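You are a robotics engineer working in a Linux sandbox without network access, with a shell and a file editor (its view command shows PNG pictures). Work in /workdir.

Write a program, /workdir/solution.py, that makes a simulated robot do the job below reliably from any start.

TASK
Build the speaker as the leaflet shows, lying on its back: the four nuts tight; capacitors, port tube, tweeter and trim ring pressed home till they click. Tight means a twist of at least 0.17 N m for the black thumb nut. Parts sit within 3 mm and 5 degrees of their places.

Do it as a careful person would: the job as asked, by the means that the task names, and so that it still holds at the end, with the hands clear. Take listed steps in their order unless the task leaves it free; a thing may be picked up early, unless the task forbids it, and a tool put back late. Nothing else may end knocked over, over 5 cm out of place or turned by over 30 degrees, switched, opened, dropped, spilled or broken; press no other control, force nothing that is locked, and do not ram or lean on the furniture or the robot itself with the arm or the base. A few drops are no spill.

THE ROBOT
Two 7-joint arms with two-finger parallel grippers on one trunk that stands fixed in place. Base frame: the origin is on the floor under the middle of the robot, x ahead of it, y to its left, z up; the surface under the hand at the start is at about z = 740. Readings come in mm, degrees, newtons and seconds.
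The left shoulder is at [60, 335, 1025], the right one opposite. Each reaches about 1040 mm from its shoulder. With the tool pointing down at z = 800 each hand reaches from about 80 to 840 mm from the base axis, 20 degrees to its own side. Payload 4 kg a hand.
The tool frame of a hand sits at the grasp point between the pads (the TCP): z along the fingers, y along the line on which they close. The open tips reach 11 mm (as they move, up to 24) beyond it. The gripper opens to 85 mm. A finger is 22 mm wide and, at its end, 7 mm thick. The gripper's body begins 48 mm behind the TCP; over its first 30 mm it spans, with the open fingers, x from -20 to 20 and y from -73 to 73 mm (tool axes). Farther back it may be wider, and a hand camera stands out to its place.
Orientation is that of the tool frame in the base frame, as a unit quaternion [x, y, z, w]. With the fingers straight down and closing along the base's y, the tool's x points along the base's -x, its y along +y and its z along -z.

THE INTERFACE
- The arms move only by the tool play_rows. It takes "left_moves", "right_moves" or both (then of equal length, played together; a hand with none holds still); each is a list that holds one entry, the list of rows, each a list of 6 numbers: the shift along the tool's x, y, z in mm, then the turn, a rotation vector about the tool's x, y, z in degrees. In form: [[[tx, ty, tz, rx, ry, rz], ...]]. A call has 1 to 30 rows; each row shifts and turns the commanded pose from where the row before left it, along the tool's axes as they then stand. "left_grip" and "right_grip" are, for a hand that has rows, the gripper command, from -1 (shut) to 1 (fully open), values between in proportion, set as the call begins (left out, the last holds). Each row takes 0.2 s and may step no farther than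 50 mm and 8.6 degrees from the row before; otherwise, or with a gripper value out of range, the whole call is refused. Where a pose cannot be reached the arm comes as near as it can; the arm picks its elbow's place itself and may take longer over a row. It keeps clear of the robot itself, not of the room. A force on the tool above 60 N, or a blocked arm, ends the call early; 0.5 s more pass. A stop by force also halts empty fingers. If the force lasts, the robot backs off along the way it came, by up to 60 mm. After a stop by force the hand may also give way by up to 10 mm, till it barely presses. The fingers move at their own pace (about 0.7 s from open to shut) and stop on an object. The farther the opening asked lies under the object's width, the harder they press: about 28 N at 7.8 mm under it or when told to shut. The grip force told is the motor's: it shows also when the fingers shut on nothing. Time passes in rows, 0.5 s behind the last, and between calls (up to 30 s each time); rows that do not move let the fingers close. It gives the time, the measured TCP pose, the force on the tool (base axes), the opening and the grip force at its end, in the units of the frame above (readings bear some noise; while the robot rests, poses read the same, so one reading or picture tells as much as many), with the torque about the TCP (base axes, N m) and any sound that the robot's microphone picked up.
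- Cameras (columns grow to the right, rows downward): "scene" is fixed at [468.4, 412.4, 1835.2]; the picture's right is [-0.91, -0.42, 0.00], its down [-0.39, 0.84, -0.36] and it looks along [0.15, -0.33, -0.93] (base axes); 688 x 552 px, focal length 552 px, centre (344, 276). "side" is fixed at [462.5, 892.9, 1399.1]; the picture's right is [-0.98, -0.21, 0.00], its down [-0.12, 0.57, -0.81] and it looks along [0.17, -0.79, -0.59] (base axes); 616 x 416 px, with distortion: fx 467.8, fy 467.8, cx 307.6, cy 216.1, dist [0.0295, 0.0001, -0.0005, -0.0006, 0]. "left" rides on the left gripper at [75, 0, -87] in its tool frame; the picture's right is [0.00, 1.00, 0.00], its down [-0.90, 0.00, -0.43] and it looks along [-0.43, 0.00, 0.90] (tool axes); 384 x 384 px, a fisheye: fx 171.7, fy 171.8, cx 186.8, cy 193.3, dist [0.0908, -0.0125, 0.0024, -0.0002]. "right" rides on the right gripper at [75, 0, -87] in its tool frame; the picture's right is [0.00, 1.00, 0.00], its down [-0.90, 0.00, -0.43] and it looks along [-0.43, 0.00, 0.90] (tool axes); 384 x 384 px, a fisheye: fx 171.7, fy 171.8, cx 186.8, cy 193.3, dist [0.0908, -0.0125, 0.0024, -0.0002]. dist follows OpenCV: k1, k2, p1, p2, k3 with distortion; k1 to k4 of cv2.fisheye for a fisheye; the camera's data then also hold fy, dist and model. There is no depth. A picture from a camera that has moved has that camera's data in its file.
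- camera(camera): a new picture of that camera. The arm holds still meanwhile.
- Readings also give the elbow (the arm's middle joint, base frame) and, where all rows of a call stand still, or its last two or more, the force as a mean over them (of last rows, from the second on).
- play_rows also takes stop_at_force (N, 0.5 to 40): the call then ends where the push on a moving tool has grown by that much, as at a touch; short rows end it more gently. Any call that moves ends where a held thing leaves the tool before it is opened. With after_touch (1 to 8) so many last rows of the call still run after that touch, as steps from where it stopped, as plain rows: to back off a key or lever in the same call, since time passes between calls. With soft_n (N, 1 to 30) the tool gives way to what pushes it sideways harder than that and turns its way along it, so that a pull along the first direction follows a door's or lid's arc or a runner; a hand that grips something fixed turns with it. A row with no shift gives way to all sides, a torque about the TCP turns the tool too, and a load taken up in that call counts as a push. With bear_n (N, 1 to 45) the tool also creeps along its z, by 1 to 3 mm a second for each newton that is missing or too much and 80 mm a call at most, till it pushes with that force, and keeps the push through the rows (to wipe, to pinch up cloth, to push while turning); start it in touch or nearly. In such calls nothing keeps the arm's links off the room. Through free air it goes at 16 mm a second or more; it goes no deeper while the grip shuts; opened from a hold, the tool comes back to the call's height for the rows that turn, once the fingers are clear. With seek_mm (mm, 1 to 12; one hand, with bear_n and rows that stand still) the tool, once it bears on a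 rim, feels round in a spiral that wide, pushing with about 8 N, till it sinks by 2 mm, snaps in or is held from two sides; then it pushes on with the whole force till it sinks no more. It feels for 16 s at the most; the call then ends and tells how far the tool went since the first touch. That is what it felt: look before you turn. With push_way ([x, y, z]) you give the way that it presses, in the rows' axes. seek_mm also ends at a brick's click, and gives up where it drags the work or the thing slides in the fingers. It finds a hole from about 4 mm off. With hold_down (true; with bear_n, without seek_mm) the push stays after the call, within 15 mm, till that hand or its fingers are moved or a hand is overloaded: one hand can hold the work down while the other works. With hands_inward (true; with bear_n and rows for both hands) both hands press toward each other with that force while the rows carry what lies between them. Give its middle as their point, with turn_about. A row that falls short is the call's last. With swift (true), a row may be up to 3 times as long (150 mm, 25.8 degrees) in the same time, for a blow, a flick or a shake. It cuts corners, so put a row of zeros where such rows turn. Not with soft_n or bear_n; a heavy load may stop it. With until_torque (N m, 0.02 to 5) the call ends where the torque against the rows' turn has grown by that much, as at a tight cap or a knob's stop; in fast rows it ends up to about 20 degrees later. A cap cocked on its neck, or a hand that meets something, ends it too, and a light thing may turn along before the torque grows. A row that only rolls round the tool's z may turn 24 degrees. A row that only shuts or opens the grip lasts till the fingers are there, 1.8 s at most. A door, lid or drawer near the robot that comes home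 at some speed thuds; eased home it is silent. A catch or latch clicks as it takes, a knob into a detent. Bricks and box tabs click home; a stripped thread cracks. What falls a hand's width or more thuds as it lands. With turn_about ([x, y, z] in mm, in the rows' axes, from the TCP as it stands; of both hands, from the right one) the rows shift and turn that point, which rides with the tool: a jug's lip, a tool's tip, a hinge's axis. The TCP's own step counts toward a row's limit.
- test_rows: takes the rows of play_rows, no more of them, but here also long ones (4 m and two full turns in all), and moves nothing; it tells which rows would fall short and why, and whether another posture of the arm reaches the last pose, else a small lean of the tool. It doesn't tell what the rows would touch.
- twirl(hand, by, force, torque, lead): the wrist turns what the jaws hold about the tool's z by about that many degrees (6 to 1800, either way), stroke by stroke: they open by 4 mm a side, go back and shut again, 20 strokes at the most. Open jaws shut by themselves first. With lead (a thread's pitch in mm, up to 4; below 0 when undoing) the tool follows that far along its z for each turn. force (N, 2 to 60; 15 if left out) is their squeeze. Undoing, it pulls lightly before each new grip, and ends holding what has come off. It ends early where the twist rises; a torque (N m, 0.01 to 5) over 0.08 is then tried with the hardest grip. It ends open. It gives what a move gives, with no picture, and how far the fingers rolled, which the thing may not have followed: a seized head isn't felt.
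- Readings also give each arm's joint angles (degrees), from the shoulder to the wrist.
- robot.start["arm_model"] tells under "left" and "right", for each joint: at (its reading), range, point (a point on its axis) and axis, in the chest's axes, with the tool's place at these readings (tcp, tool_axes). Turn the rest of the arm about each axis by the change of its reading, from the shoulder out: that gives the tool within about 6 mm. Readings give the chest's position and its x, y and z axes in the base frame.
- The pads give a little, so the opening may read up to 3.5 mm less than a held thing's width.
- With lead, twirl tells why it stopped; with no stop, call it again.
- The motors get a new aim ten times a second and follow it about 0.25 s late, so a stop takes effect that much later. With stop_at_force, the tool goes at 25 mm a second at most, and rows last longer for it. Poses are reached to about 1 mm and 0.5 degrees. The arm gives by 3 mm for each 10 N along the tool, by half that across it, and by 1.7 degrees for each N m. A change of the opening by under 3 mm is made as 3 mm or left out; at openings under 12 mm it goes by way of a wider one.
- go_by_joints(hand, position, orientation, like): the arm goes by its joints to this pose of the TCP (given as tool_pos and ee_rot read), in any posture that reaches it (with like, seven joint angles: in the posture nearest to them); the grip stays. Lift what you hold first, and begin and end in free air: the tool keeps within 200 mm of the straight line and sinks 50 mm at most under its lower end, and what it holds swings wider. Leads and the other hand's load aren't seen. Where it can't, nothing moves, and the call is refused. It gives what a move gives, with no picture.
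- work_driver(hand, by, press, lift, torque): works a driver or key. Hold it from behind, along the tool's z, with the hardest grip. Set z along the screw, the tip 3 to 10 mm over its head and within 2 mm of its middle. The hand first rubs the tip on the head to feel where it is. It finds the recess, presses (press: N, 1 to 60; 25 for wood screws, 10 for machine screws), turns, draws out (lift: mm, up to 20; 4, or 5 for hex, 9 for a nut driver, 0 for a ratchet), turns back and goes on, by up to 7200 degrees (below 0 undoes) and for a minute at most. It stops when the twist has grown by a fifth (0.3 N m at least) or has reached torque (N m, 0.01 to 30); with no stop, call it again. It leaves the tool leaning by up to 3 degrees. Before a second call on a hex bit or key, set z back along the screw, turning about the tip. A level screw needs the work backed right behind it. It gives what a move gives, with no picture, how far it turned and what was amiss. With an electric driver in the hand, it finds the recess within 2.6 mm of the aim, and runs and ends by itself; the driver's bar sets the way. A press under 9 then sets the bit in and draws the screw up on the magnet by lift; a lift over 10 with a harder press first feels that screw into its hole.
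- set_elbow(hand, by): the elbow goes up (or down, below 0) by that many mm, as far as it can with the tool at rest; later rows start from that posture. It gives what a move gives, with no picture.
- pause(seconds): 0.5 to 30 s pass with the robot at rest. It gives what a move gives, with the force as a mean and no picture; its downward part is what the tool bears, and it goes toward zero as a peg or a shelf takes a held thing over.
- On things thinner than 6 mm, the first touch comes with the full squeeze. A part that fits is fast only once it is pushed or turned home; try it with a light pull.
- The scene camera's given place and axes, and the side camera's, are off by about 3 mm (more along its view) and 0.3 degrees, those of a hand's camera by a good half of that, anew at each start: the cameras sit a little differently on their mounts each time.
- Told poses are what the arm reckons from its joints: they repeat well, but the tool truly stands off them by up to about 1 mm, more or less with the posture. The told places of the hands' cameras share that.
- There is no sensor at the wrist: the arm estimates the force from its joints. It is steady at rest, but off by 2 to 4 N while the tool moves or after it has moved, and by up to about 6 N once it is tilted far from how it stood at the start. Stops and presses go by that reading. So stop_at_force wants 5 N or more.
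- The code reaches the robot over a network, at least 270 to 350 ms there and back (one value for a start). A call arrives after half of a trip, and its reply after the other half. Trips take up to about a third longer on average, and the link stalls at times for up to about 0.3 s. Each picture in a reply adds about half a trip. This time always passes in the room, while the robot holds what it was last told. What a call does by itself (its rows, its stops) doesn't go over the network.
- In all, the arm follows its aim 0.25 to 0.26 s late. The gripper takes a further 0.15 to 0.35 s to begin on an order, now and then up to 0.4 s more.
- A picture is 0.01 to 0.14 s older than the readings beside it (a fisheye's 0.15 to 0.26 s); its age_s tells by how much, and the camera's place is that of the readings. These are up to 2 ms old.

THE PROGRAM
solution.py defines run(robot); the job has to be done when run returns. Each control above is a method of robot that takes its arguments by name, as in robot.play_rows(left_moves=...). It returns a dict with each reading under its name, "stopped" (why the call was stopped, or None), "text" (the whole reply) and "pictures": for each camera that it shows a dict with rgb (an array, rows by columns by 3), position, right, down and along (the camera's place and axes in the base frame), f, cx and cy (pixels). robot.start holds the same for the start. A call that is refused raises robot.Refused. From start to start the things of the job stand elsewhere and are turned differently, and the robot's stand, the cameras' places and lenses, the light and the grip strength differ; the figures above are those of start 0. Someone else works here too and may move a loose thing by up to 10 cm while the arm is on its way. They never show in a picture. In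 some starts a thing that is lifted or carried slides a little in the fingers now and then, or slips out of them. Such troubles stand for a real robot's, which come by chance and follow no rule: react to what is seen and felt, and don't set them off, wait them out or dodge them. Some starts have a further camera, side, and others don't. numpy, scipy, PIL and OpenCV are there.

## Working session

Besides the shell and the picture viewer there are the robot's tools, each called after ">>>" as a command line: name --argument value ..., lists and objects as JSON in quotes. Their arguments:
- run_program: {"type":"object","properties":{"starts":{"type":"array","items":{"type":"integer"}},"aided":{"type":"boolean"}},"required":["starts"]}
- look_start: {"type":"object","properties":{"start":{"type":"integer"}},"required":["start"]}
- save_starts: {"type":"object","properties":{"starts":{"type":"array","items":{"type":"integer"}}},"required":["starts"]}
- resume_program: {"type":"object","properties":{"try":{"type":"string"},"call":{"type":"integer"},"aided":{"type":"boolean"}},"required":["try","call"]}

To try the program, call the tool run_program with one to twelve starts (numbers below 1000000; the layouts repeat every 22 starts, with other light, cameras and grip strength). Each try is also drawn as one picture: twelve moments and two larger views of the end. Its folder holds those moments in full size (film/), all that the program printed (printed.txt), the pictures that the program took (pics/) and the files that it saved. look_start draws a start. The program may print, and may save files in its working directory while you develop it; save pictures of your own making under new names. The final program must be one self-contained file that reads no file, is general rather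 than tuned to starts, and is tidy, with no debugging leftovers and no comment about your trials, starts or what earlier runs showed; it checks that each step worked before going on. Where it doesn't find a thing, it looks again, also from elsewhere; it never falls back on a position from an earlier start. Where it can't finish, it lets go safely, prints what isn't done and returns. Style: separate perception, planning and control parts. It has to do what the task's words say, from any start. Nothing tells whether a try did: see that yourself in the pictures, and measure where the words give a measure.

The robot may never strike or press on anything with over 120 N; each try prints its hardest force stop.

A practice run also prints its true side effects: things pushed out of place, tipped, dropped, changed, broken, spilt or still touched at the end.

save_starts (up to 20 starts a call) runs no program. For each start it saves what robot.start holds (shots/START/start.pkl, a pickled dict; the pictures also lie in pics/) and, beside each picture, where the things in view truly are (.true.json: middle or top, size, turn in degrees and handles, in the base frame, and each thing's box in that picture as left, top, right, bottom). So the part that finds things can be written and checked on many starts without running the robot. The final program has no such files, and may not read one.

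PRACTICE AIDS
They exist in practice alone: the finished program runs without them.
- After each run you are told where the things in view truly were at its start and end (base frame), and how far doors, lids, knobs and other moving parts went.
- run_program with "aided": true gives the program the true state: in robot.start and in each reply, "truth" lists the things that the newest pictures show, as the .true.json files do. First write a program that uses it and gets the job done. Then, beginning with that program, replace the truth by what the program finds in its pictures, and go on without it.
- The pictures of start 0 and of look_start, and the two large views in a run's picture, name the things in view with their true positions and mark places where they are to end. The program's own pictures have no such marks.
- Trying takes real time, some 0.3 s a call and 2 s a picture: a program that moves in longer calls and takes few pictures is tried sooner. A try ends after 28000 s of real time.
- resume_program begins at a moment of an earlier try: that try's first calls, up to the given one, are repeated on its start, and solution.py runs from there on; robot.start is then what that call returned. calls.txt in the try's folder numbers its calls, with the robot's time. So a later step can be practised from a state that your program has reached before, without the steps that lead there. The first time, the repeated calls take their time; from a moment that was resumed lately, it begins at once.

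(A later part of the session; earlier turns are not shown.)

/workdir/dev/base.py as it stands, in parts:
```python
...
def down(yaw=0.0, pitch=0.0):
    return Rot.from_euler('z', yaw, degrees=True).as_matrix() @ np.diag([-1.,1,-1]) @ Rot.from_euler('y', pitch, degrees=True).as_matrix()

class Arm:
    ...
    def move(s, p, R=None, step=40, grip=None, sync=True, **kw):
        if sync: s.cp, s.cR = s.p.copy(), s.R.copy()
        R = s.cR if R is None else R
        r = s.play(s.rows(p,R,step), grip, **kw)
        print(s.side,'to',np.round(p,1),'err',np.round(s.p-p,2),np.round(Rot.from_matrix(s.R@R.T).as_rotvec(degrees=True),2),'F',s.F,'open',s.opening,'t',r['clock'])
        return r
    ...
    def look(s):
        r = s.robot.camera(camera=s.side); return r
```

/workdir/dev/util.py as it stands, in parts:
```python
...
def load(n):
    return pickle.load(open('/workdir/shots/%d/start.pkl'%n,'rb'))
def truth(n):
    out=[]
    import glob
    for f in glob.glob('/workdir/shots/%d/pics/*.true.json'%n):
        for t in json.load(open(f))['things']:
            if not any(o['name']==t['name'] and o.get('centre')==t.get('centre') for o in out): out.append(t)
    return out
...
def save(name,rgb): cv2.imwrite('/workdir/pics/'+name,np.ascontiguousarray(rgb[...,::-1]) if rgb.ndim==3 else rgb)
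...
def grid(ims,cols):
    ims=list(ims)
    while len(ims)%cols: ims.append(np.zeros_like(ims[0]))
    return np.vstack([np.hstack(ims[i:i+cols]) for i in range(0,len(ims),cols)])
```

View /workdir/pics/a.png

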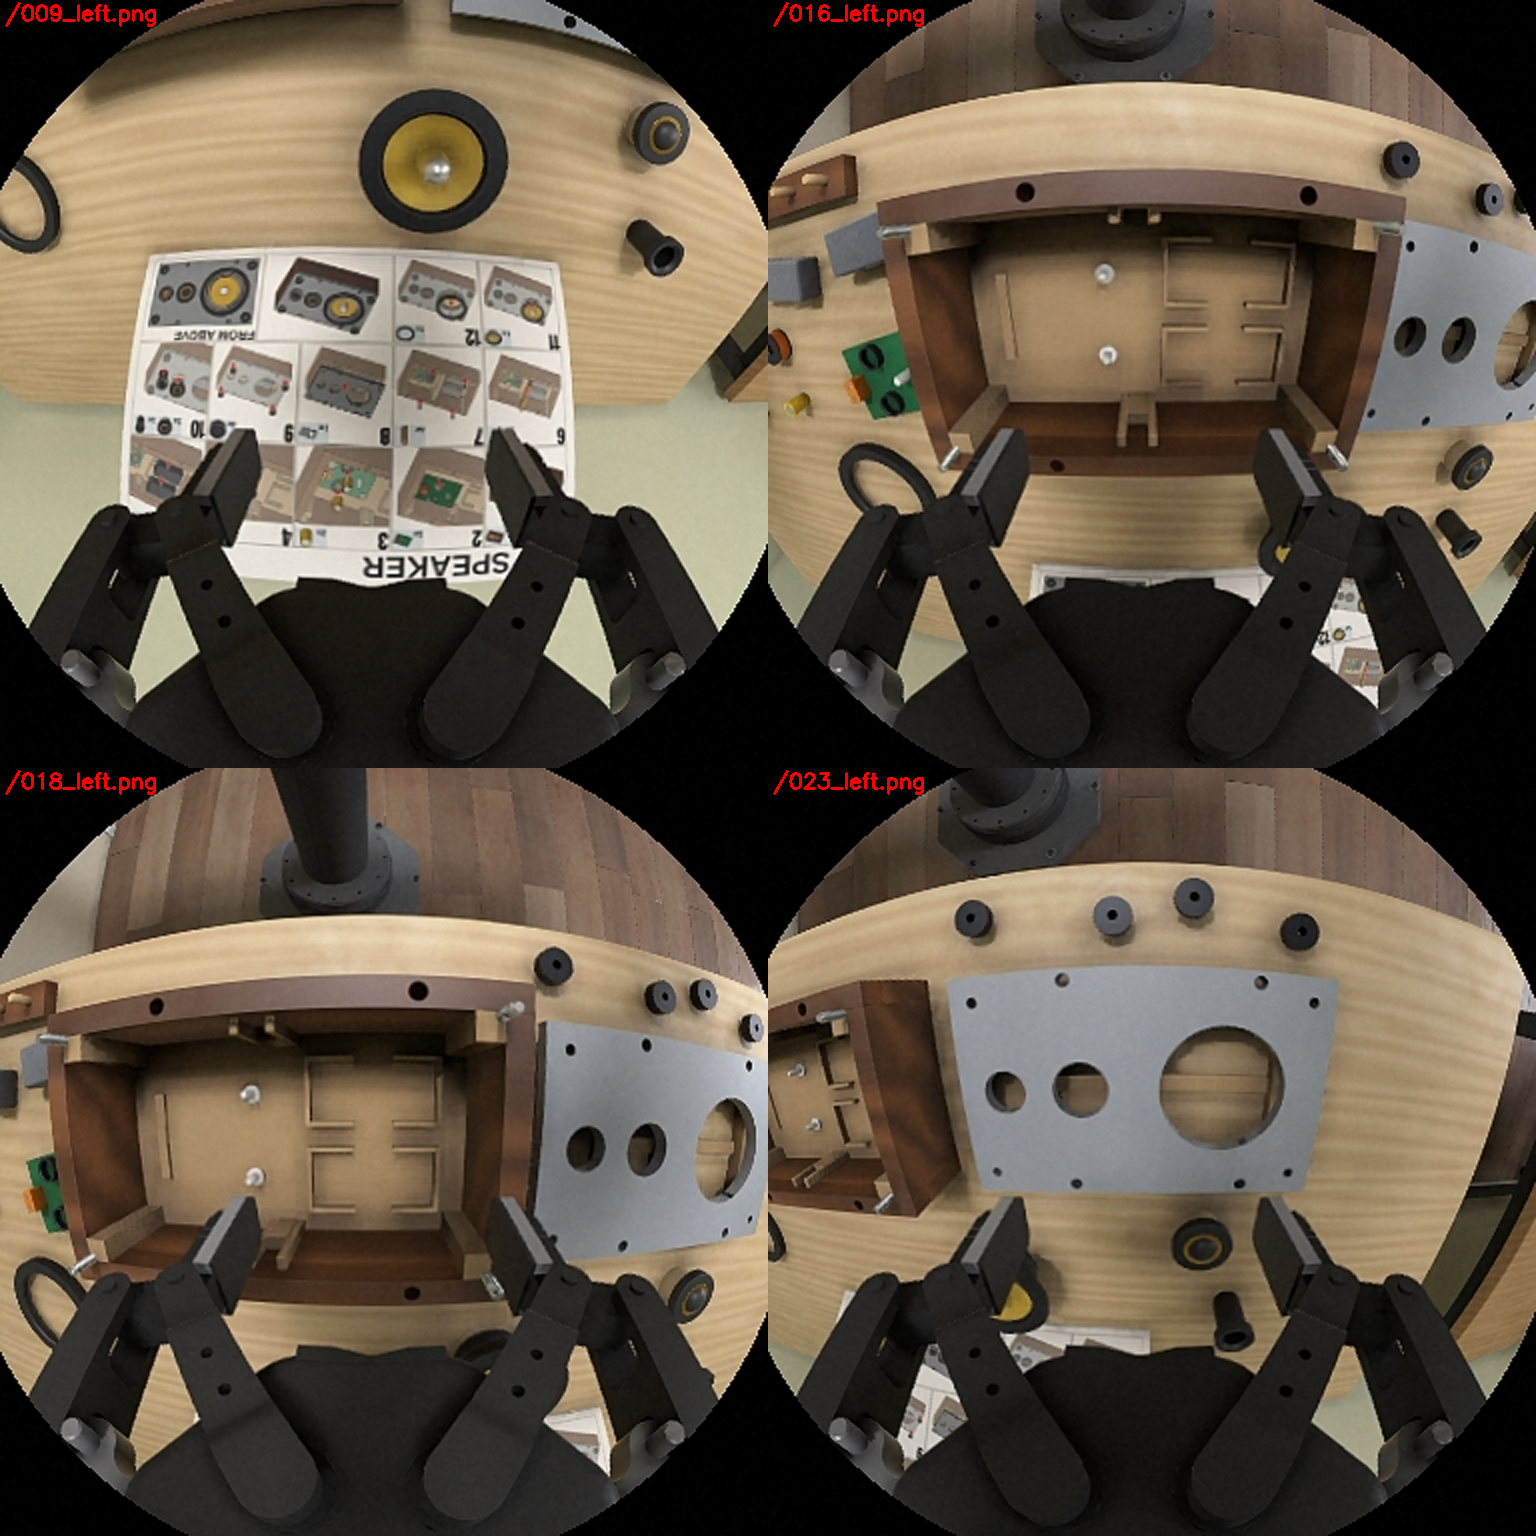

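View /workdir/pics/b.png

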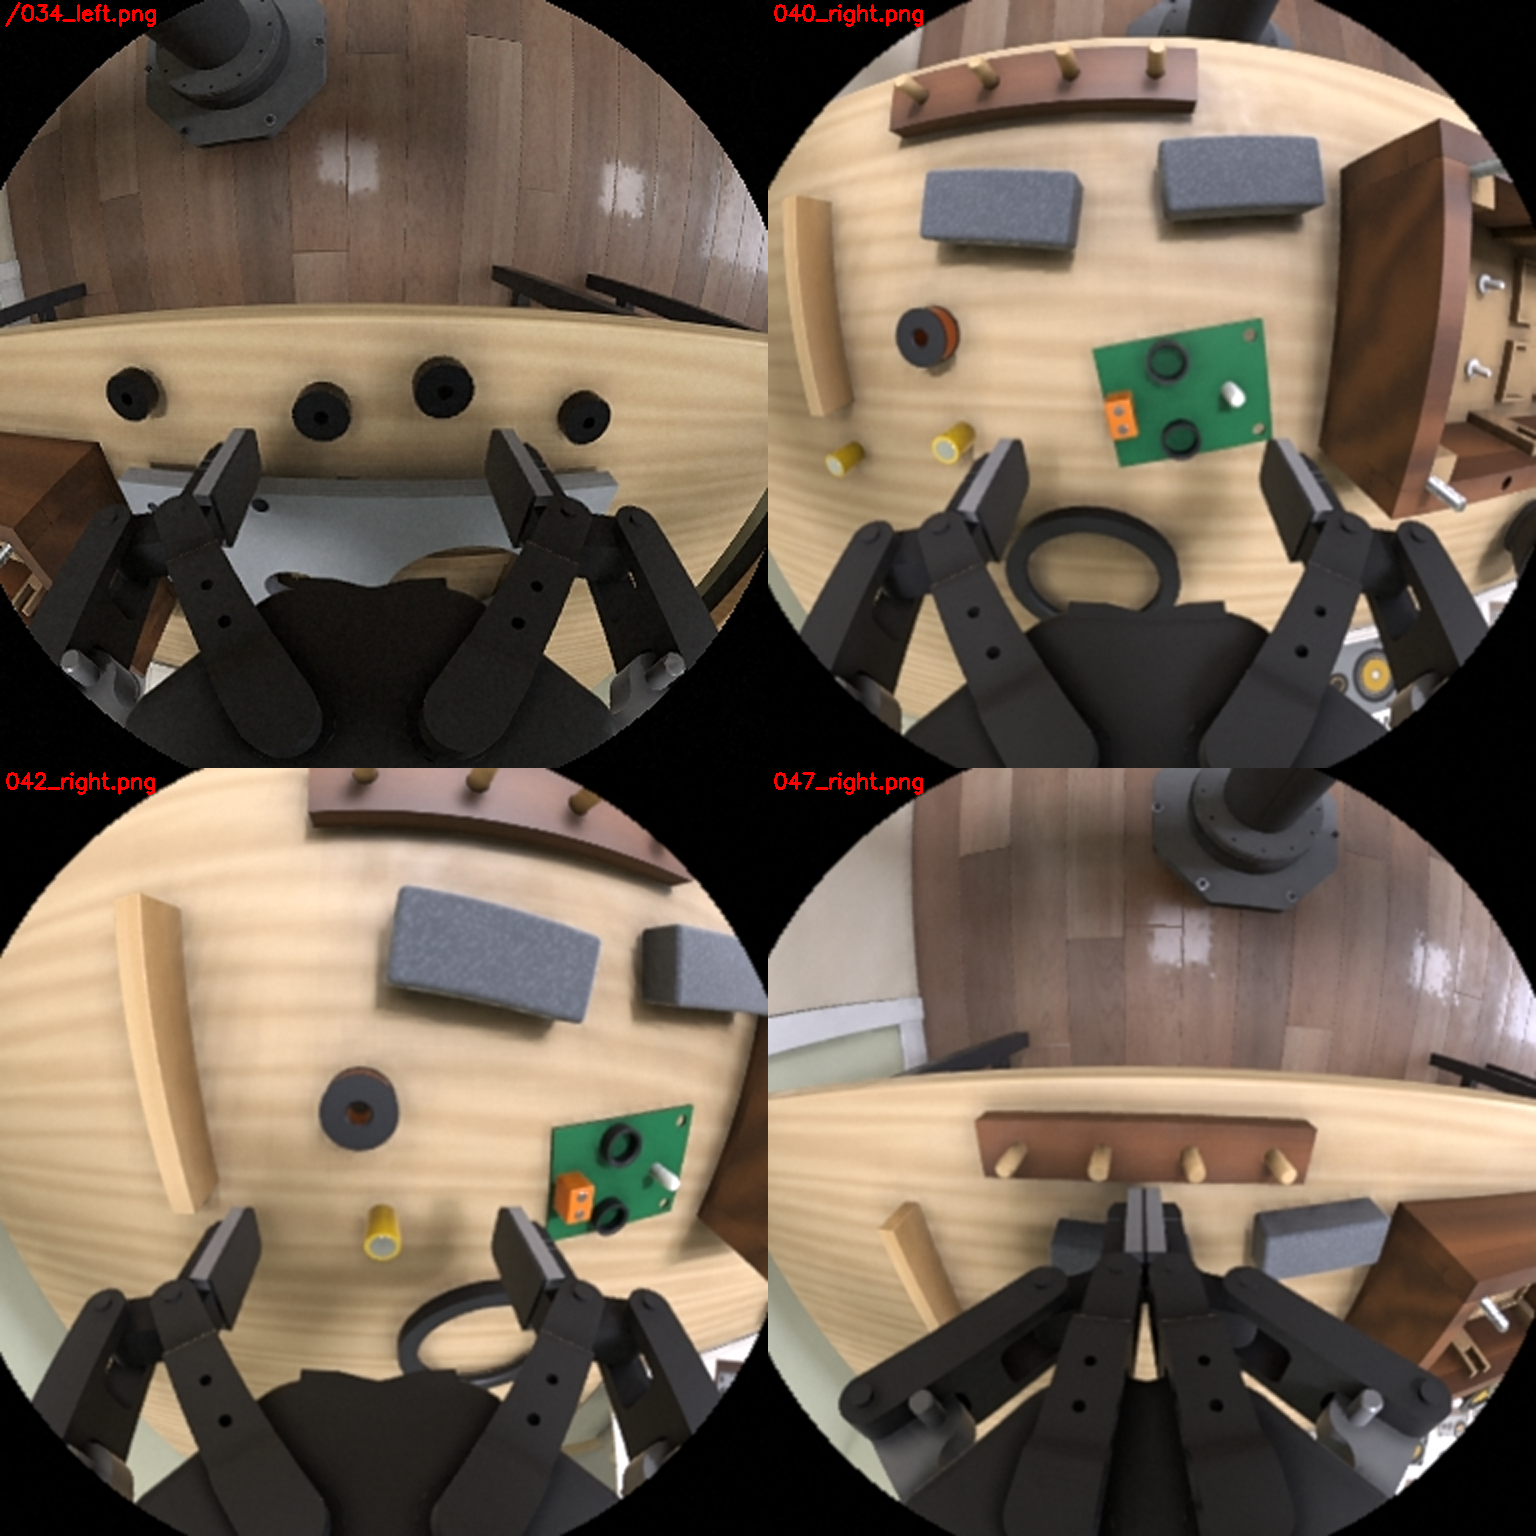

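```bash
cd /workdir/dev; python3 -c "
from util import *
for n in list(range(24)):
    T=truth(n)
    c=[t for t in T if t['name']=='speaker cabinet'][0]
    a=np.radians(c['yaw']);R=np.array([[np.cos(a),-np.sin(a)],[np.sin(a),np.cos(a)]])
    out=[]
    for sx in(-1,1):
      for sy in (-1,1):
        p=np.array(c['centre'][:2])+R@[108*sx,58*sy]
        out.append((int(np.linalg.norm(p-[60,335])),int(np.linalg.norm(p-[60,-335]))))
    g=lambda nm:[(t['centre'][:2],t['yaw']) for t in T if t['name']==nm]
    print(n,c['centre'],c['yaw'],out,g('woofer'),g('speaker baffle'),sorted(set(t['name'] for t in T)-{'speaker cabinet','crossover board','copper coil','damping pad','cross brace','dowel','speaker baffle','woofer','yellow capacitor','black thumb nut'}))
"
cd ..; cat dev/base.py - > solution.py <<'E'

def go(A,p,yaw,pitch=0,look=True):
    while abs(yaw-A.yaw)>100:
        A.yaw+=np.sign(yaw-A.yaw)*90
        A.move(A.cp,down(A.yaw,0),sync=False)
    A.yaw=yaw
    r=A.move(p,down(yaw,pitch),sync=False)
    if np.linalg.norm(A.p-p)>3:
        print(r['text']); A.cp,A.cR=A.p.copy(),A.R.copy()
    if look:
        pic=A.look()['pictures'][A.side]
        LOG.append((A.side,{k:v for k,v in r.items() if k!='pictures'},pic))
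LOG=[]
def run(robot):
    L=Arm(robot,'left');R=Arm(robot,'right');L.yaw=R.yaw=0
    go(R,[450,-400,1000],-90,look=False)
    go(L,[600,300,900],30)
    for d in ([0,0,0],[0,0,0],[.3,0,0],[.3,0,0],[.3,0,0],[.3,0,0],[-.3,0,0],[-.3,0,0],[-.3,0,0],[-.3,0,0],[0,.5,0],[0,.5,0],[0,-.5,0],[0,-.5,0],[0,0,.5],[0,0,.5],[0,0,-.5],[0,0,-.5]):
        go(L,L.cp+d,30,look=False)
    for yaw in (90,180,270):
        go(L,[630,300,870],yaw)
    go(L,[570,336,840],180,10)
    go(L,[570,45,880],180)
    go(L,[620,70,880],90)
    go(L,[620,70,880],270)
    go(L,[620,70,880],180)
    go(L,[680,70,880],0)
    go(L,[600,70,950],0,look=False)
    # leaflet
    for y in (170,60,-40):
        go(L,[900,y,990],0,-55)
    for y in (-20,70,170):
        go(L,[960,y,1060],0,-65)
    go(L,[800,300,950],10,-40,look=False)
    go(L,[800,200,880],0,-45)
    go(L,[790,380,850],20,-45)
    go(L,[890,420,880],20,-45)
    go(L,[600,300,950],20,0,look=False)
    go(L,[600,300,950],180,0,look=False)
    go(L,[830,198,850],180,25)
    go(L,[780,380,810],180,25)
    go(L,[880,420,830],180,35)
    go(L,[780,310,830],180,10,look=False)
    go(L,[780,300,790],180,10)
    go(L,[760,300,900],180,10,look=False)
    go(L,[450,400,1000],90,look=False)
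    for yaw in (-90,-180,-270):
        go(R,[620,0,880],yaw)
    go(R,[570,30,880],-180)
    go(R,[680,0,880],0)
    go(R,[660,-200,880],0,look=False)
    go(R,[720,-190,800],-10)
    go(R,[660,-200,880],-10,look=False)
    go(R,[660,-200,880],-90)
    go(R,[660,-200,880],-180)
    go(R,[640,-190,790],-180)
    go(R,[660,-310,790],-180)
    go(R,[760,-235,790],-180,15)
    go(R,[820,-235,780],-180,20)
    go(R,[740,-235,790],-180,0)
    go(R,[500,-230,810],-180)
    go(R,[540,-230,810],-180)
    go(R,[600,-300,850],-180,look=False)
    go(R,[600,-300,850],-270)
    go(R,[686,-210,790],-270)
    go(R,[686,-210,900],-270,look=False)
    go(R,[686,-230,900],-10,look=False)
    go(R,[800,-235,800],-10,-25)
    go(R,[700,-235,900],-10,0,look=False)
    go(R,[450,-400,1000],-90,look=False)
    r=robot.camera(camera='scene')
    pickle.dump(LOG,open('log.pkl','wb'))
E
```

```text
0 [640.0, 45.0, 787.0] -90.0 [(552, 714), (663, 803), (656, 588), (751, 693)] [([830.0, 198.0], -85.0)] [([645.0, 336.0], -90.0)] []
1 [655.0, 32.0, 787.0] -97.0 [(582, 731), (695, 813), (661, 588), (763, 687)] [([861.0, 261.0], -61.0)] [([654.0, 382.0], -89.0)] []
2 [596.0, 74.0, 787.0] -86.0 [(496, 695), (605, 784), (612, 569), (703, 674)] [([778.0, 141.0], -109.0)] [([646.0, 391.0], -87.0)] []
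3 [638.0, 67.0, 787.0] -91.0 [(545, 730), (657, 816), (639, 596), (737, 698)] [([860.0, 271.0], -123.0)] [([639.0, 353.0], -91.0)] []
4 [656.0, 53.0, 787.0] -96.0 [(574, 744), (689, 825), (651, 599), (754, 698)] [([843.0, 271.0], -96.0)] [([646.0, 338.0], -91.0)] []
5 [652.0, 69.0, 787.0] -93.0 [(561, 745), (675, 829), (645, 607), (746, 707)] [([818.0, 208.0], -104.0)] [([651.0, 368.0], -92.0)] []
6 [645.0, 46.0, 787.0] -103.0 [(578, 744), (694, 816), (632, 581), (739, 670)] [([821.0, 184.0], -88.0)] [([641.0, 346.0], -91.0)] []
7 [636.0, 54.0, 787.0] -97.0 [(557, 732), (671, 810), (632, 582), (735, 678)] [([864.0, 215.0], -92.0)] [([649.0, 380.0], -89.0)] ['trim ring', 'tweeter']
8 [622.0, 26.0, 787.0] -90.0 [(542, 688), (651, 777), (654, 563), (747, 669)] [([844.0, 206.0], -76.0)] [([646.0, 344.0], -88.0)] []
9 [658.0, 47.0, 787.0] -84.0 [(560, 716), (667, 812), (682, 613), (772, 723)] [([841.0, 237.0], -99.0)] [([660.0, 349.0], -86.0)] []
10 [659.0, 39.0, 787.0] -96.0 [(581, 736), (695, 819), (662, 596), (764, 695)] [([859.0, 213.0], -72.0)] [([653.0, 362.0], -87.0)] []
11 [606.0, 53.0, 787.0] -93.0 [(522, 701), (634, 783), (618, 559), (715, 659)] [([868.0, 207.0], -69.0)] [([656.0, 346.0], -90.0)] []
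12 [655.0, 55.0, 787.0] -88.0 [(560, 728), (671, 819), (666, 609), (761, 715)] [([827.0, 156.0], -88.0)] [([648.0, 401.0], -94.0)] []
13 [615.0, 44.0, 787.0] -103.0 [(550, 721), (666, 791), (609, 554), (715, 642)] [([805.0, 207.0], -96.0)] [([642.0, 352.0], -94.0)] []
14 [644.0, 65.0, 787.0] -83.0 [(540, 716), (647, 812), (662, 610), (752, 720)] [([827.0, 225.0], -117.0)] [([650.0, 354.0], -88.0)] []
15 [642.0, 60.0, 787.0] -86.0 [(544, 718), (653, 810), (657, 602), (750, 709)] [([848.0, 249.0], -101.0)] [([641.0, 360.0], -89.0)] []
16 [656.0, 73.0, 787.0] -90.0 [(559, 745), (671, 833), (652, 615), (751, 719)] [([823.0, 198.0], -100.0)] [([659.0, 359.0], -93.0)] []
17 [615.0, 53.0, 787.0] -102.0 [(546, 725), (661, 796), (606, 559), (712, 648)] [([823.0, 266.0], -120.0)] [([652.0, 371.0], -90.0)] []
18 [641.0, 62.0, 787.0] -79.0 [(534, 703), (636, 803), (669, 612), (754, 724)] [([820.0, 221.0], -82.0)] [([652.0, 378.0], -90.0)] []
19 [648.0, 44.0, 787.0] -93.0 [(565, 725), (677, 811), (657, 591), (755, 694)] [([849.0, 218.0], -77.0)] [([642.0, 382.0], -87.0)] []
20 [654.0, 27.0, 787.0] -88.0 [(569, 708), (677, 801), (682, 595), (775, 703)] [([821.0, 286.0], -91.0)] [([656.0, 350.0], -94.0)] []
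21 [638.0, 37.0, 787.0] -98.0 [(565, 723), (680, 803), (642, 574), (745, 671)] [([840.0, 274.0], -83.0)] [([643.0, 340.0], -85.0)] []
22 [640.0, 45.0, 787.0] -90.0 [(552, 714), (663, 803), (656, 588), (751, 693)] [([830.0, 198.0], -85.0)] [([645.0, 336.0], -90.0)] []
23 [655.0, 32.0, 787.0] -97.0 [(582, 731), (695, 813), (661, 588), (763, 687)] [([861.0, 261.0], -61.0)] [([654.0, 382.0], -89.0)] []
```

>>> run_program --starts '[0]' --aided true

```text
start 0: the program ran to its end; ended at 197 s after 122 calls; force stops 0; side effects: none; picture: runs/005_start0/film.png
truly, at the start (base frame, mm): speaker cabinet middle [640.0, 45.0, 787.0], turned -90.0 degrees; crossover board middle [686.0, -166.0, 750.0], turned -79.0 degrees; copper coil middle [650.0, -307.0, 748.0], turned -68.0 degrees; damping pad middle [576.0, -145.0, 752.0], turned -83.0 degrees; damping pad middle [589.0, -258.0, 752.0], turned -98.0 degrees; cross brace middle [626.0, -386.0, 755.0], turned -89.0 degrees; dowel middle [523.0, -184.0, 759.0], turned -91.0 degrees; dowel middle [522.0, -224.0, 759.0], turned -91.0 degrees; dowel middle [522.0, -264.0, 759.0], turned -91.0 degrees; speaker baffle middle [645.0, 336.0, 760.0], turned -90.0 degrees; woofer middle [830.0, 198.0, 773.0], turned -85.0 degrees; yellow capacitor middle [709.0, -297.0, 752.0], turned -87.0 degrees; yellow capacitor middle [727.0, -390.0, 752.0], turned -84.0 degrees; black thumb nut middle [534.0, 443.0, 747.0], turned -78.0 degrees; black thumb nut middle [518.0, 369.0, 747.0], turned -93.0 degrees; black thumb nut middle [523.0, 221.0, 747.0], turned -90.0 degrees
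truly, at the end (base frame, mm): speaker cabinet middle [640.0, 45.0, 787.0], turned -90.0 degrees; crossover board middle [686.0, -166.0, 750.0], turned -79.0 degrees; copper coil middle [650.0, -307.0, 748.0], turned -68.0 degrees; damping pad middle [576.0, -145.0, 752.0], turned -83.0 degrees; damping pad middle [589.0, -258.0, 752.0], turned -98.0 degrees; cross brace middle [626.0, -386.0, 755.0], turned -89.0 degrees; dowel middle [523.0, -184.0, 759.0], turned -91.0 degrees; dowel middle [522.0, -224.0, 759.0], turned -91.0 degrees; dowel middle [522.0, -264.0, 759.0], turned -91.0 degrees; speaker baffle middle [645.0, 336.0, 760.0], turned -90.0 degrees; woofer middle [830.0, 198.0, 773.0], turned -85.0 degrees; yellow capacitor middle [709.0, -297.0, 752.0], turned -87.0 degrees; yellow capacitor middle [727.0, -390.0, 752.0], turned -84.0 degrees; black thumb nut middle [534.0, 443.0, 747.0], turned -78.0 degrees; black thumb nut middle [518.0, 369.0, 747.0], turned -93.0 degrees; black thumb nut middle [523.0, 221.0, 747.0], turned -90.0 degrees
.4] open 85.1 t 131.5
right to [570.  30. 880.] err [ 0.6 -0.4  0.1] [ 0.   -0.16 -0.16] F [-0.3 -0.1  1.1] open 85.1 t 135.4
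right to [680   0 880] err [ 0.8 -0.2  0.5] [ 0.11  0.11 -0.11] F [ 0.3 -1.5  1.8] open 85.1 t 139.4
right to [ 660 -200  880] err [ 0.9  0.6 -0.1] [ 0.11  0.11 -0.11] F [ 1.6 -0.2  1.3] open 85.1 t 142.7
right to [ 720 -190  800] err [ 0.8  0.1 -0.1] [-0.22  0.13 -0.21] F [-0.1  0.6  1.2] open 85.1 t 144.1
right to [ 660 -200  880] err [ 1.  -0.5  0.1] [-0.12 -0.1  -0.1 ] F [-0.8 -0.9 -0.3] open 85.1 t 146.8
right to [ 660 -200  880] err [ 0.5 -0.2 -0.2] [-0.08  0.08 -0.  ] F [ 0.2 -1.4  0.9] open 85.1 t 149.8
right to [ 660 -200  880] err [ 0.5 -0.1  0.1] [ 0.34 -0.11 -0.34] F [-1.4  0.2  0.5] open 85.1 t 153.5
right to [ 640 -190  790] err [ 1.2 -0.6 -0.1] [ 0.23  0.   -0.23] F [ 0.  -0.4  1.5] open 85.1 t 155.4
right to [ 660 -310  790] err [ 0.4 -0.4 -0.6] [ 0.23  0.   -0.11] F [ 0.3 -0.9  0.1] open 85.1 t 157.5
right to [ 760 -235  790] err [ 1.4 -1.7 -0.3] [ 0.03  0.3  -0.23] F [ 0.6  1.1 -0.5] open 85.1 t 159.6
right to [ 820 -235  780] err [ 1.  -1.4  0.9] [ 0.13  0.08 -0.09] F [ 1.6 -0.6  0.1] open 85.1 t 162.1
right to [ 740 -235  790] err [-0.2 -1.   1.1] [ 0.   -0.23  0.11] F [ 1.  -0.9  1. ] open 85.1 t 163.9
right to [ 500 -230  810] err [-0.2 -1.   0.8] [-0.11 -0.34  0.11] F [0.6 1.4 1.4] open 85.1 t 166.7
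right to [ 540 -230  810] err [ 0.7 -1.   0.9] [ 0.  0. -0.] F [ 0.8 -0.1  1.5] open 85.1 t 168.2
right to [ 600 -300  850] err [ 0.1 -1.4  0. ] [0.11 0.   0.11] F [ 0.9 -0.5  1. ] open 85.1 t 170.0
right to [ 600 -300  850] err [ 0.3 -1.4 -0.1] [ 0.    0.   -0.16] F [-0.3 -0.3 -0.1] open 85.1 t 174.0
right to [ 686 -210  790] err [ 0.3 -1.2  0.2] [ 0.    0.   -0.16] F [1.6 0.9 1.3] open 85.1 t 176.8
right to [ 686 -210  900] err [ 0.7 -0.5 -0.4] [ 0.    0.   -0.16] F [ 0.1 -1.1  0.5] open 85.1 t 179.5
right to [ 686. -210.  900.] err [ 1.2 -1.3 -0.1] [ 0.11  0.23 -0.  ] F [-0.7 -1.   1.6] open 85.1 t 182.7
right to [ 686. -210.  900.] err [ 0.5 -0.8  1.1] [ 0.32 -0.16 -0.32] F [ 1.5 -1.3  1.1] open 85.1 t 186.7
right to [ 686 -230  900] err [-0.1 -1.3  0.8] [ 0.22 -0.13  0.24] F [-0.8 -1.9 -0.4] open 85.1 t 189.5
right to [ 800 -235  800] err [-0.3 -1.2  0.6] [0.3  0.05 0.19] F [0.7 1.3 0.4] open 85.1 t 191.3
right to [ 700 -235  900] err [ 0.1 -0.8  0.9] [ 0.18 -0.59 -0.1 ] F [ 0.7 -1.2  0.3] open 85.1 t 193.3
right to [ 450 -400 1000] err [-0.4 -1.   1. ] [-0.08 -0.24 -0.16] F [ 0.5  0.3 -0.4] open 85.1 t 196.1
```

```bash
cd /workdir; grep -v '^\(left_\|right_\|chest\|clock\)' runs/005_start0/printed.txt | head -62 | cut -c1-200; cd dev; python3 -c "
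from util import *
L=pickle.load(open('../runs/005_start0/log.pkl','rb'))
for i,(s,r,p) in enumerate(L): print(i,s,r[s+'_tool_pos'],r[s+'_joint angles'])
ims=[]
for i in range(10,24):
    im=L[i][2]['rgb'][::-1,::-1].copy();cv2.putText(im,str(i),(5,20),0,.7,(255,0,0),2);ims.append(im)
save('a.png',grid(ims,4))
"
```

```text
right to [ 450 -400 1000] err [-0.5 -0.1  0.3] [ 0.   -0.16 -0.16] F [ 0.2 -0.4  0.4] open 85.1 t 3.1
left to [600 300 900] err [-0.4  0.2  0.6] [ 0.    0.   -0.09] F [1.2 0.6 0.3] open 85.1 t 6.2
left to [600. 300. 900.] err [-0.4  0.2  0.5] [ 0.    0.   -0.09] F [1.2 0.5 0.3] open 85.1 t 8.5
left to [600. 300. 900.] err [-0.4  0.2  0.5] [ 0.11  0.03 -0.09] F [1.2 0.6 0.3] open 85.1 t 9.5
left to [600.3 300.  900. ] err [-0.3  0.3 -0.4] [ 0.11  0.03 -0.09] F [ 1.6  1.1 -0.1] open 85.1 t 10.5
left to [600.6 300.  900. ] err [-0.4  0.2  0.1] [ 0.    0.   -0.09] F [1.6 0.8 0. ] open 85.1 t 11.5
left to [600.9 300.  900. ] err [0.2 0.8 0.3] [ 0.11  0.03 -0.09] F [ 1.1  0.1 -0.5] open 85.1 t 12.5
left to [601.2 300.  900. ] err [-0.2  0.7  0.2] [ 0.11  0.03 -0.09] F [ 1.1  0.  -0.4] open 85.1 t 13.6
left to [600.9 300.  900. ] err [0.1 0.8 0.2] [ 0.11  0.03 -0.09] F [ 1.1  0.  -0.5] open 85.1 t 14.6
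left to [600.6 300.  900. ] err [0.4 0.8 0.2] [ 0.11  0.03 -0.09] F [ 1.1  0.1 -0.4] open 85.1 t 15.6
left to [600.3 300.  900. ] err [-0.4  0.3  0. ] [ 0.11  0.03 -0.09] F [ 1.1 -0.8 -1.2] open 85.1 t 16.7
left to [600. 300. 900.] err [0.  0.4 0. ] [ 0.    0.   -0.09] F [ 1.  -0.7 -1.1] open 85.1 t 17.7
left to [600.  300.5 900. ] err [ 0.  -0.1  0. ] [ 0.11  0.03 -0.09] F [ 1.  -0.8 -1.1] open 85.1 t 18.7
left to [600. 301. 900.] err [-0.5  0.2  0. ] [ 0.    0.   -0.09] F [ 0.8 -0.1  0. ] open 85.1 t 19.7
left to [600.  300.5 900. ] err [ 0.2 -0.1  0.4] [ 0.11  0.03 -0.09] F [ 0.8 -0.2  0.3] open 85.1 t 20.7
left to [600. 300. 900.] err [0.2 0.4 0.3] [ 0.11  0.03 -0.09] F [ 0.8 -0.2  0.3] open 85.1 t 21.9
left to [600.  300.  900.5] err [ 0.2  0.4 -0.2] [ 0.11  0.03 -0.09] F [ 0.7 -0.1  0.4] open 85.1 t 22.9
left to [600. 300. 901.] err [-0.1  0.3  0.5] [ 0.    0.   -0.09] F [1.3 1.  0.8] open 85.1 t 23.9
left to [600.  300.  900.5] err [-0.2  0.4 -0.4] [ 0.11  0.03 -0.09] F [1.9 0.7 0.9] open 85.1 t 24.9
left to [600. 300. 900.] err [-0.2  0.4  0.3] [ 0.11  0.03 -0.09] F [1.8 0.8 0.9] open 85.1 t 25.9
left to [630 300 870] err [0.5 0.  0.1] [0.24 0.08 0.16] F [ 1.6  0.3 -1.5] open 85.1 t 28.4
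left to [630 300 870] err [0.4 0.3 0.2] [ 0.11  0.11 -0.11] F [ 0.4  0.7 -0.7] open 85.1 t 32.0
left to [630 300 870] err [0.  0.5 0.3] [-0.24  0.08  0.32] F [1.4 0.  0.6] open 85.1 t 35.9
left to [570 336 840] err [0.  0.  0.4] [-0.02  0.24  0.23] F [1.  0.2 0.1] open 85.1 t 39.6
left to [570  45 880] err [-0.3 -0.8 -0.5] [0.23 0.11 0.11] F [ 0.1  0.6 -0.7] open 85.1 t 42.5
left to [620  70 880] err [ 0.4  0.  -0.2] [0.08 0.08 0.08] F [1.5 0.  0.8] open 85.1 t 46.2
left to [620.  70. 880.] err [ 0.8 -0.5  0.1] [-0.11  0.    0.  ] F [2.  0.5 0.3] open 85.1 t 50.0
left to [620  70 880] err [ 0.5 -0.6  0.1] [-0.16  0.    0.32] F [ 1.1  2.6 -0.7] open 85.1 t 53.3
left to [620  70 880] err [ 0.1 -0.3 -0.5] [ 0.23  0.11 -0.23] F [ 1.2  1.3 -1.6] open 85.1 t 57.0
left to [620.  70. 880.] err [0.2 0.  0.5] [ 0.08  0.08 -0.16] F [ 2.   1.4 -0.1] open 85.1 t 60.8
left to [680  70 880] err [ 0.4 -0.4 -0.8] [ 0.    0.23 -0.11] F [0.6 0.2 0.7] open 85.1 t 64.0
left to [600  70 950] err [-0.5 -0.1  0.2] [ 0.   -0.11  0.11] F [ 1.6 -0.6  0.5] open 85.1 t 66.1
left to [900 170 990] err [ 0.3  0.6 -0.5] [-0.2   0.33 -0.11] F [ 0.4  1.6 -1. ] open 85.1 t 68.6
left to [900  60 990] err [ 0.5  0.9 -0.9] [0.   0.33 0.  ] F [-1.2  1.5 -1.7] open 85.1 t 71.5
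left to [900 -40 990] err [ 0.3  0.7 -0.9] [0.   0.33 0.  ] F [-0.8  1.5 -0.8] open 85.1 t 73.5
left to [ 960  -20 1060] err [ 0.7  0.3 -1.8] [0.   0.32 0.  ] F [-0.6  1.6 -3. ] open 85.1 t 75.5
left to [ 960   70 1060] err [-0.1  0.1 -0.9] [-0.1   0.07 -0.06] F [ 0.   2.  -0.8] open 85.1 t 77.4
left to [ 960  170 1060] err [ 0.4 -0.9 -0.9] [0.   0.16 0.  ] F [ 0.6  2.3 -1.6] open 85.1 t 80.1
left to [800 300 950] err [ 0.5 -0.8  0. ] [0.06 0.33 0.17] F [0.4 2.  0.2] open 85.1 t 83.0
left to [800 200 880] err [ 1.1 -0.8  0.1] [0.02 0.08 0.26] F [0.5 1.1 1.2] open 85.1 t 84.6
left to [790 380 850] err [-0.1 -0.8 -0.1] [-0.25  0.16  0.11] F [0.6 2.9 1.2] open 85.1 t 87.1
left to [890 420 880] err [-0.1  0.2 -0.9] [-0.26  0.21  0.09] F [ 0.8  1.7 -0.4] open 85.1 t 89.1
left to [600 300 950] err [ 0.3  0.  -0.6] [ 0.13 -0.09 -0.08] F [ 1.7 -0.4 -1. ] open 85.1 t 93.0
left to [600. 300. 950.] err [ 0.3 -0.4  0. ] [-0.19  0.13 -0.05] F [ 0.6  0.8 -1.5] open 85.1 t 96.2
left to [600 300 950] err [ 0.5 -0.5 -0.4] [-0.11  0.11  0.11] F [ 0.1 -0.2 -1.1] open 85.1 t 98.9
left to [830 198 850] err [ 0.3 -0.3 -0.6] [0.11 0.4  0.02] F [1.  2.2 0.1] open 85.1 t 101.1
left to [780 380 810] err [-0.5 -1.4  0.5] [0.09 0.18 0.14] F [0.1 0.9 0.1] open 85.1 t 104.2
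left to [880 420 830] err [-0.4 -1.5 -0.2] [0.04 0.45 0.25] F [ 1.9  0.8 -0.6] open 85.1 t 106.8
left to [780 310 830] err [-0.1 -1.1  0. ] [-0.12  0.36  0.1 ] F [1.6 0.5 0.6] open 85.1 t 109.1
left to [780 300 790] err [-0.4 -1.1 -0.1] [-0.12  0.36  0.1 ] F [1.2 0.7 0.2] open 85.1 t 110.4
left to [760 300 900] err [-0.2 -0.4  0.4] [-0.12  0.36  0.1 ] F [1.5 0.4 0.3] open 85.1 t 112.4
left to [ 450  400 1000] err [-0.6 -0.7  0.2] [0.   0.16 0.16] F [ 1.4 -0.1 -0.1] open 85.1 t 115.6
right to [620   0 880] err [ 1.2 -1.5  1.2] [ 0.  0. -0.] F [ 2.1 -0.6  0.4] open 85.1 t 119.6
right to [620   0 880] err [ 1.1 -1.   0.7] [-0.    0.11 -0.  ] F [ 1.3 -0.5  0.2] open 85.1 t 123.3
right to [620   0 880] err [ 1.5 -0.9  0.7] [ 0.08 -0.08 -0.16] F [ 1.6 -0.5  1. ] open 85.1 t 127.1
right to [570  30 880] err [ 0.6 -0.3 -0.2] [-0.11 -0.23 -0.23] F [ 3.  -0.1 -0.4] open 85.1 t 131.5
right to [570.  30. 880.] err [ 0.6 -0.4  0.1] [ 0.   -0.16 -0.16] F [-0.3 -0.1  1.1] open 85.1 t 135.4
right to [680   0 880] err [ 0.8 -0.2  0.5] [ 0.11  0.11 -0.11] F [ 0.3 -1.5  1.8] open 85.1 t 139.4
right to [ 660 -200  880] err [ 0.9  0.6 -0.1] [ 0.11  0.11 -0.11] F [ 1.6 -0.2  1.3] open 85.1 t 142.7
right to [ 720 -190  800] err [ 0.8  0.1 -0.1] [-0.22  0.13 -0.21] F [-0.1  0.6  1.2] open 85.1 t 144.1
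right to [ 660 -200  880] err [ 1.  -0.5  0.1] [-0.12 -0.1  -0.1 ] F [-0.8 -0.9 -0.3] open 85.1 t 146.8
right to [ 660 -200  880] err [ 0.5 -0.2 -0.2] [-0.08  0.08 -0.  ] F [ 0.2 -1.4  0.9] open 85.1 t 149.8
0 left [599.6, 300.2, 900.6] [-6.1, 39.7, -16.2, 78.5, 11.6, 63.4, 138.3]
1 left [630.5, 300.0, 870.1] [3.0, 44.3, 0.1, 73.5, 0.1, 62.4, 87.0]
2 left [630.4, 300.3, 870.2] [14.9, 45.2, 22.8, 74.3, -17.7, 64.0, 9.6]
3 left [630.0, 300.5, 870.3] [24.8, 49.4, 44.1, 74.9, -34.6, 69.3, -69.1]
4 left [570.0, 336.0, 840.4] [11.6, 35.2, 18.6, 101.9, -19.1, 35.9, 17.5]
5 left [569.7, 44.2, 879.5] [40.1, 46.3, 21.9, 69.9, -16.9, 67.1, -17.9]
6 left [620.4, 70.0, 879.8] [25.2, 50.0, 0.8, 59.7, -0.5, 70.4, 65.4]
7 left [620.5, 69.4, 880.1] [42.1, 53.8, 41.2, 61.0, -33.3, 75.8, -96.0]
8 left [620.1, 69.7, 879.5] [33.7, 50.7, 20.1, 60.2, -16.1, 71.8, -15.2]
9 left [680.4, 69.6, 879.2] [17.3, 61.0, -18.7, 38.7, 16.4, 82.1, 151.1]
10 left [900.3, 170.6, 989.5] [17.2, 49.7, 4.7, 64.3, 36.2, 15.5, 133.6]
11 left [900.5, 60.9, 989.1] [27.2, 55.5, 7.1, 52.2, 36.3, 26.1, 127.8]
12 left [900.3, -39.3, 989.1] [33.3, 65.0, 5.2, 31.2, 34.9, 40.6, 128.9]
13 left [960.7, -19.7, 1058.2] [29.7, 71.9, 5.1, 11.3, 35.0, 42.5, 135.2]
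14 left [959.9, 70.1, 1059.1] [25.2, 59.1, 8.6, 40.2, 38.8, 24.5, 127.8]
15 left [960.4, 169.1, 1059.1] [17.1, 53.4, 6.8, 52.3, 40.3, 14.6, 130.0]
16 left [801.1, 199.2, 880.1] [20.6, 47.1, 11.3, 85.9, 39.1, 5.2, 125.9]
17 left [789.9, 379.2, 849.9] [16.9, 50.2, 24.1, 90.1, 36.0, 1.4, 116.3]
18 left [889.9, 420.2, 879.1] [0.0, 56.8, 3.5, 62.8, 31.6, 20.4, 134.7]
19 left [830.3, 197.7, 849.4] [19.4, 59.7, 20.8, 52.1, -17.5, 46.3, -3.0]
20 left [779.5, 378.6, 810.5] [0.3, 53.4, 10.0, 73.0, -19.1, 30.4, 18.4]
21 left [879.6, 418.5, 829.8] [-5.0, 61.3, 7.2, 55.7, -20.2, 30.0, 20.9]
22 left [779.6, 298.9, 789.9] [8.3, 63.8, 16.4, 48.9, -16.8, 59.3, 5.2]
23 right [621.2, -1.5, 881.2] [22.3, 57.0, -22.6, 48.2, 19.3, 77.6, 50.6]
24 right [621.1, -1.0, 880.7] [28.8, 55.4, -4.1, 48.4, 3.4, 76.4, -31.9]
25 right [621.5, -0.9, 880.7] [35.0, 55.1, 12.9, 49.2, -10.8, 76.5, -115.1]
26 right [570.6, 29.7, 879.8] [32.6, 51.1, -5.9, 57.7, 5.0, 71.2, -38.1]
27 right [680.8, -0.2, 880.5] [22.5, 70.2, -37.2, 20.9, 34.6, 92.8, 144.9]
28 right [720.8, -189.9, 799.9] [1.1, 68.5, -37.0, 43.5, 35.4, 76.0, 143.4]
29 right [660.5, -200.2, 879.8] [2.1, 51.8, -23.4, 60.1, 19.2, 71.6, 66.7]
30 right [660.5, -200.1, 880.1] [10.8, 49.4, -2.6, 60.9, 1.8, 69.6, -13.4]
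31 right [641.2, -190.6, 789.9] [12.1, 53.4, -2.4, 70.9, 2.1, 55.7, -14.8]
32 right [660.4, -310.4, 789.4] [0.2, 53.9, -2.9, 69.9, 2.6, 56.3, -3.4]
33 right [761.4, -236.7, 789.7] [8.3, 58.2, -0.3, 61.8, 3.5, 45.5, -10.7]
34 right [821.0, -236.4, 780.9] [8.0, 64.2, 0.1, 51.5, 3.6, 44.6, -10.2]
35 right [739.8, -236.0, 791.1] [7.3, 66.2, -1.6, 41.2, 1.6, 72.3, -8.4]
36 right [499.8, -231.0, 810.8] [10.1, 36.6, -3.7, 104.1, 3.8, 39.0, -15.9]
37 right [540.7, -231.0, 810.9] [9.1, 40.4, -3.8, 95.5, 3.5, 44.2, -14.5]
38 right [600.3, -301.4, 849.9] [14.2, 42.8, 19.8, 83.0, -16.0, 57.0, -80.7]
39 right [686.3, -211.2, 790.2] [18.7, 59.0, 19.1, 59.7, -18.4, 63.9, -90.5]
40 right [799.7, -236.2, 800.6] [0.7, 60.1, -22.2, 63.8, 42.9, 40.7, 132.8]
```

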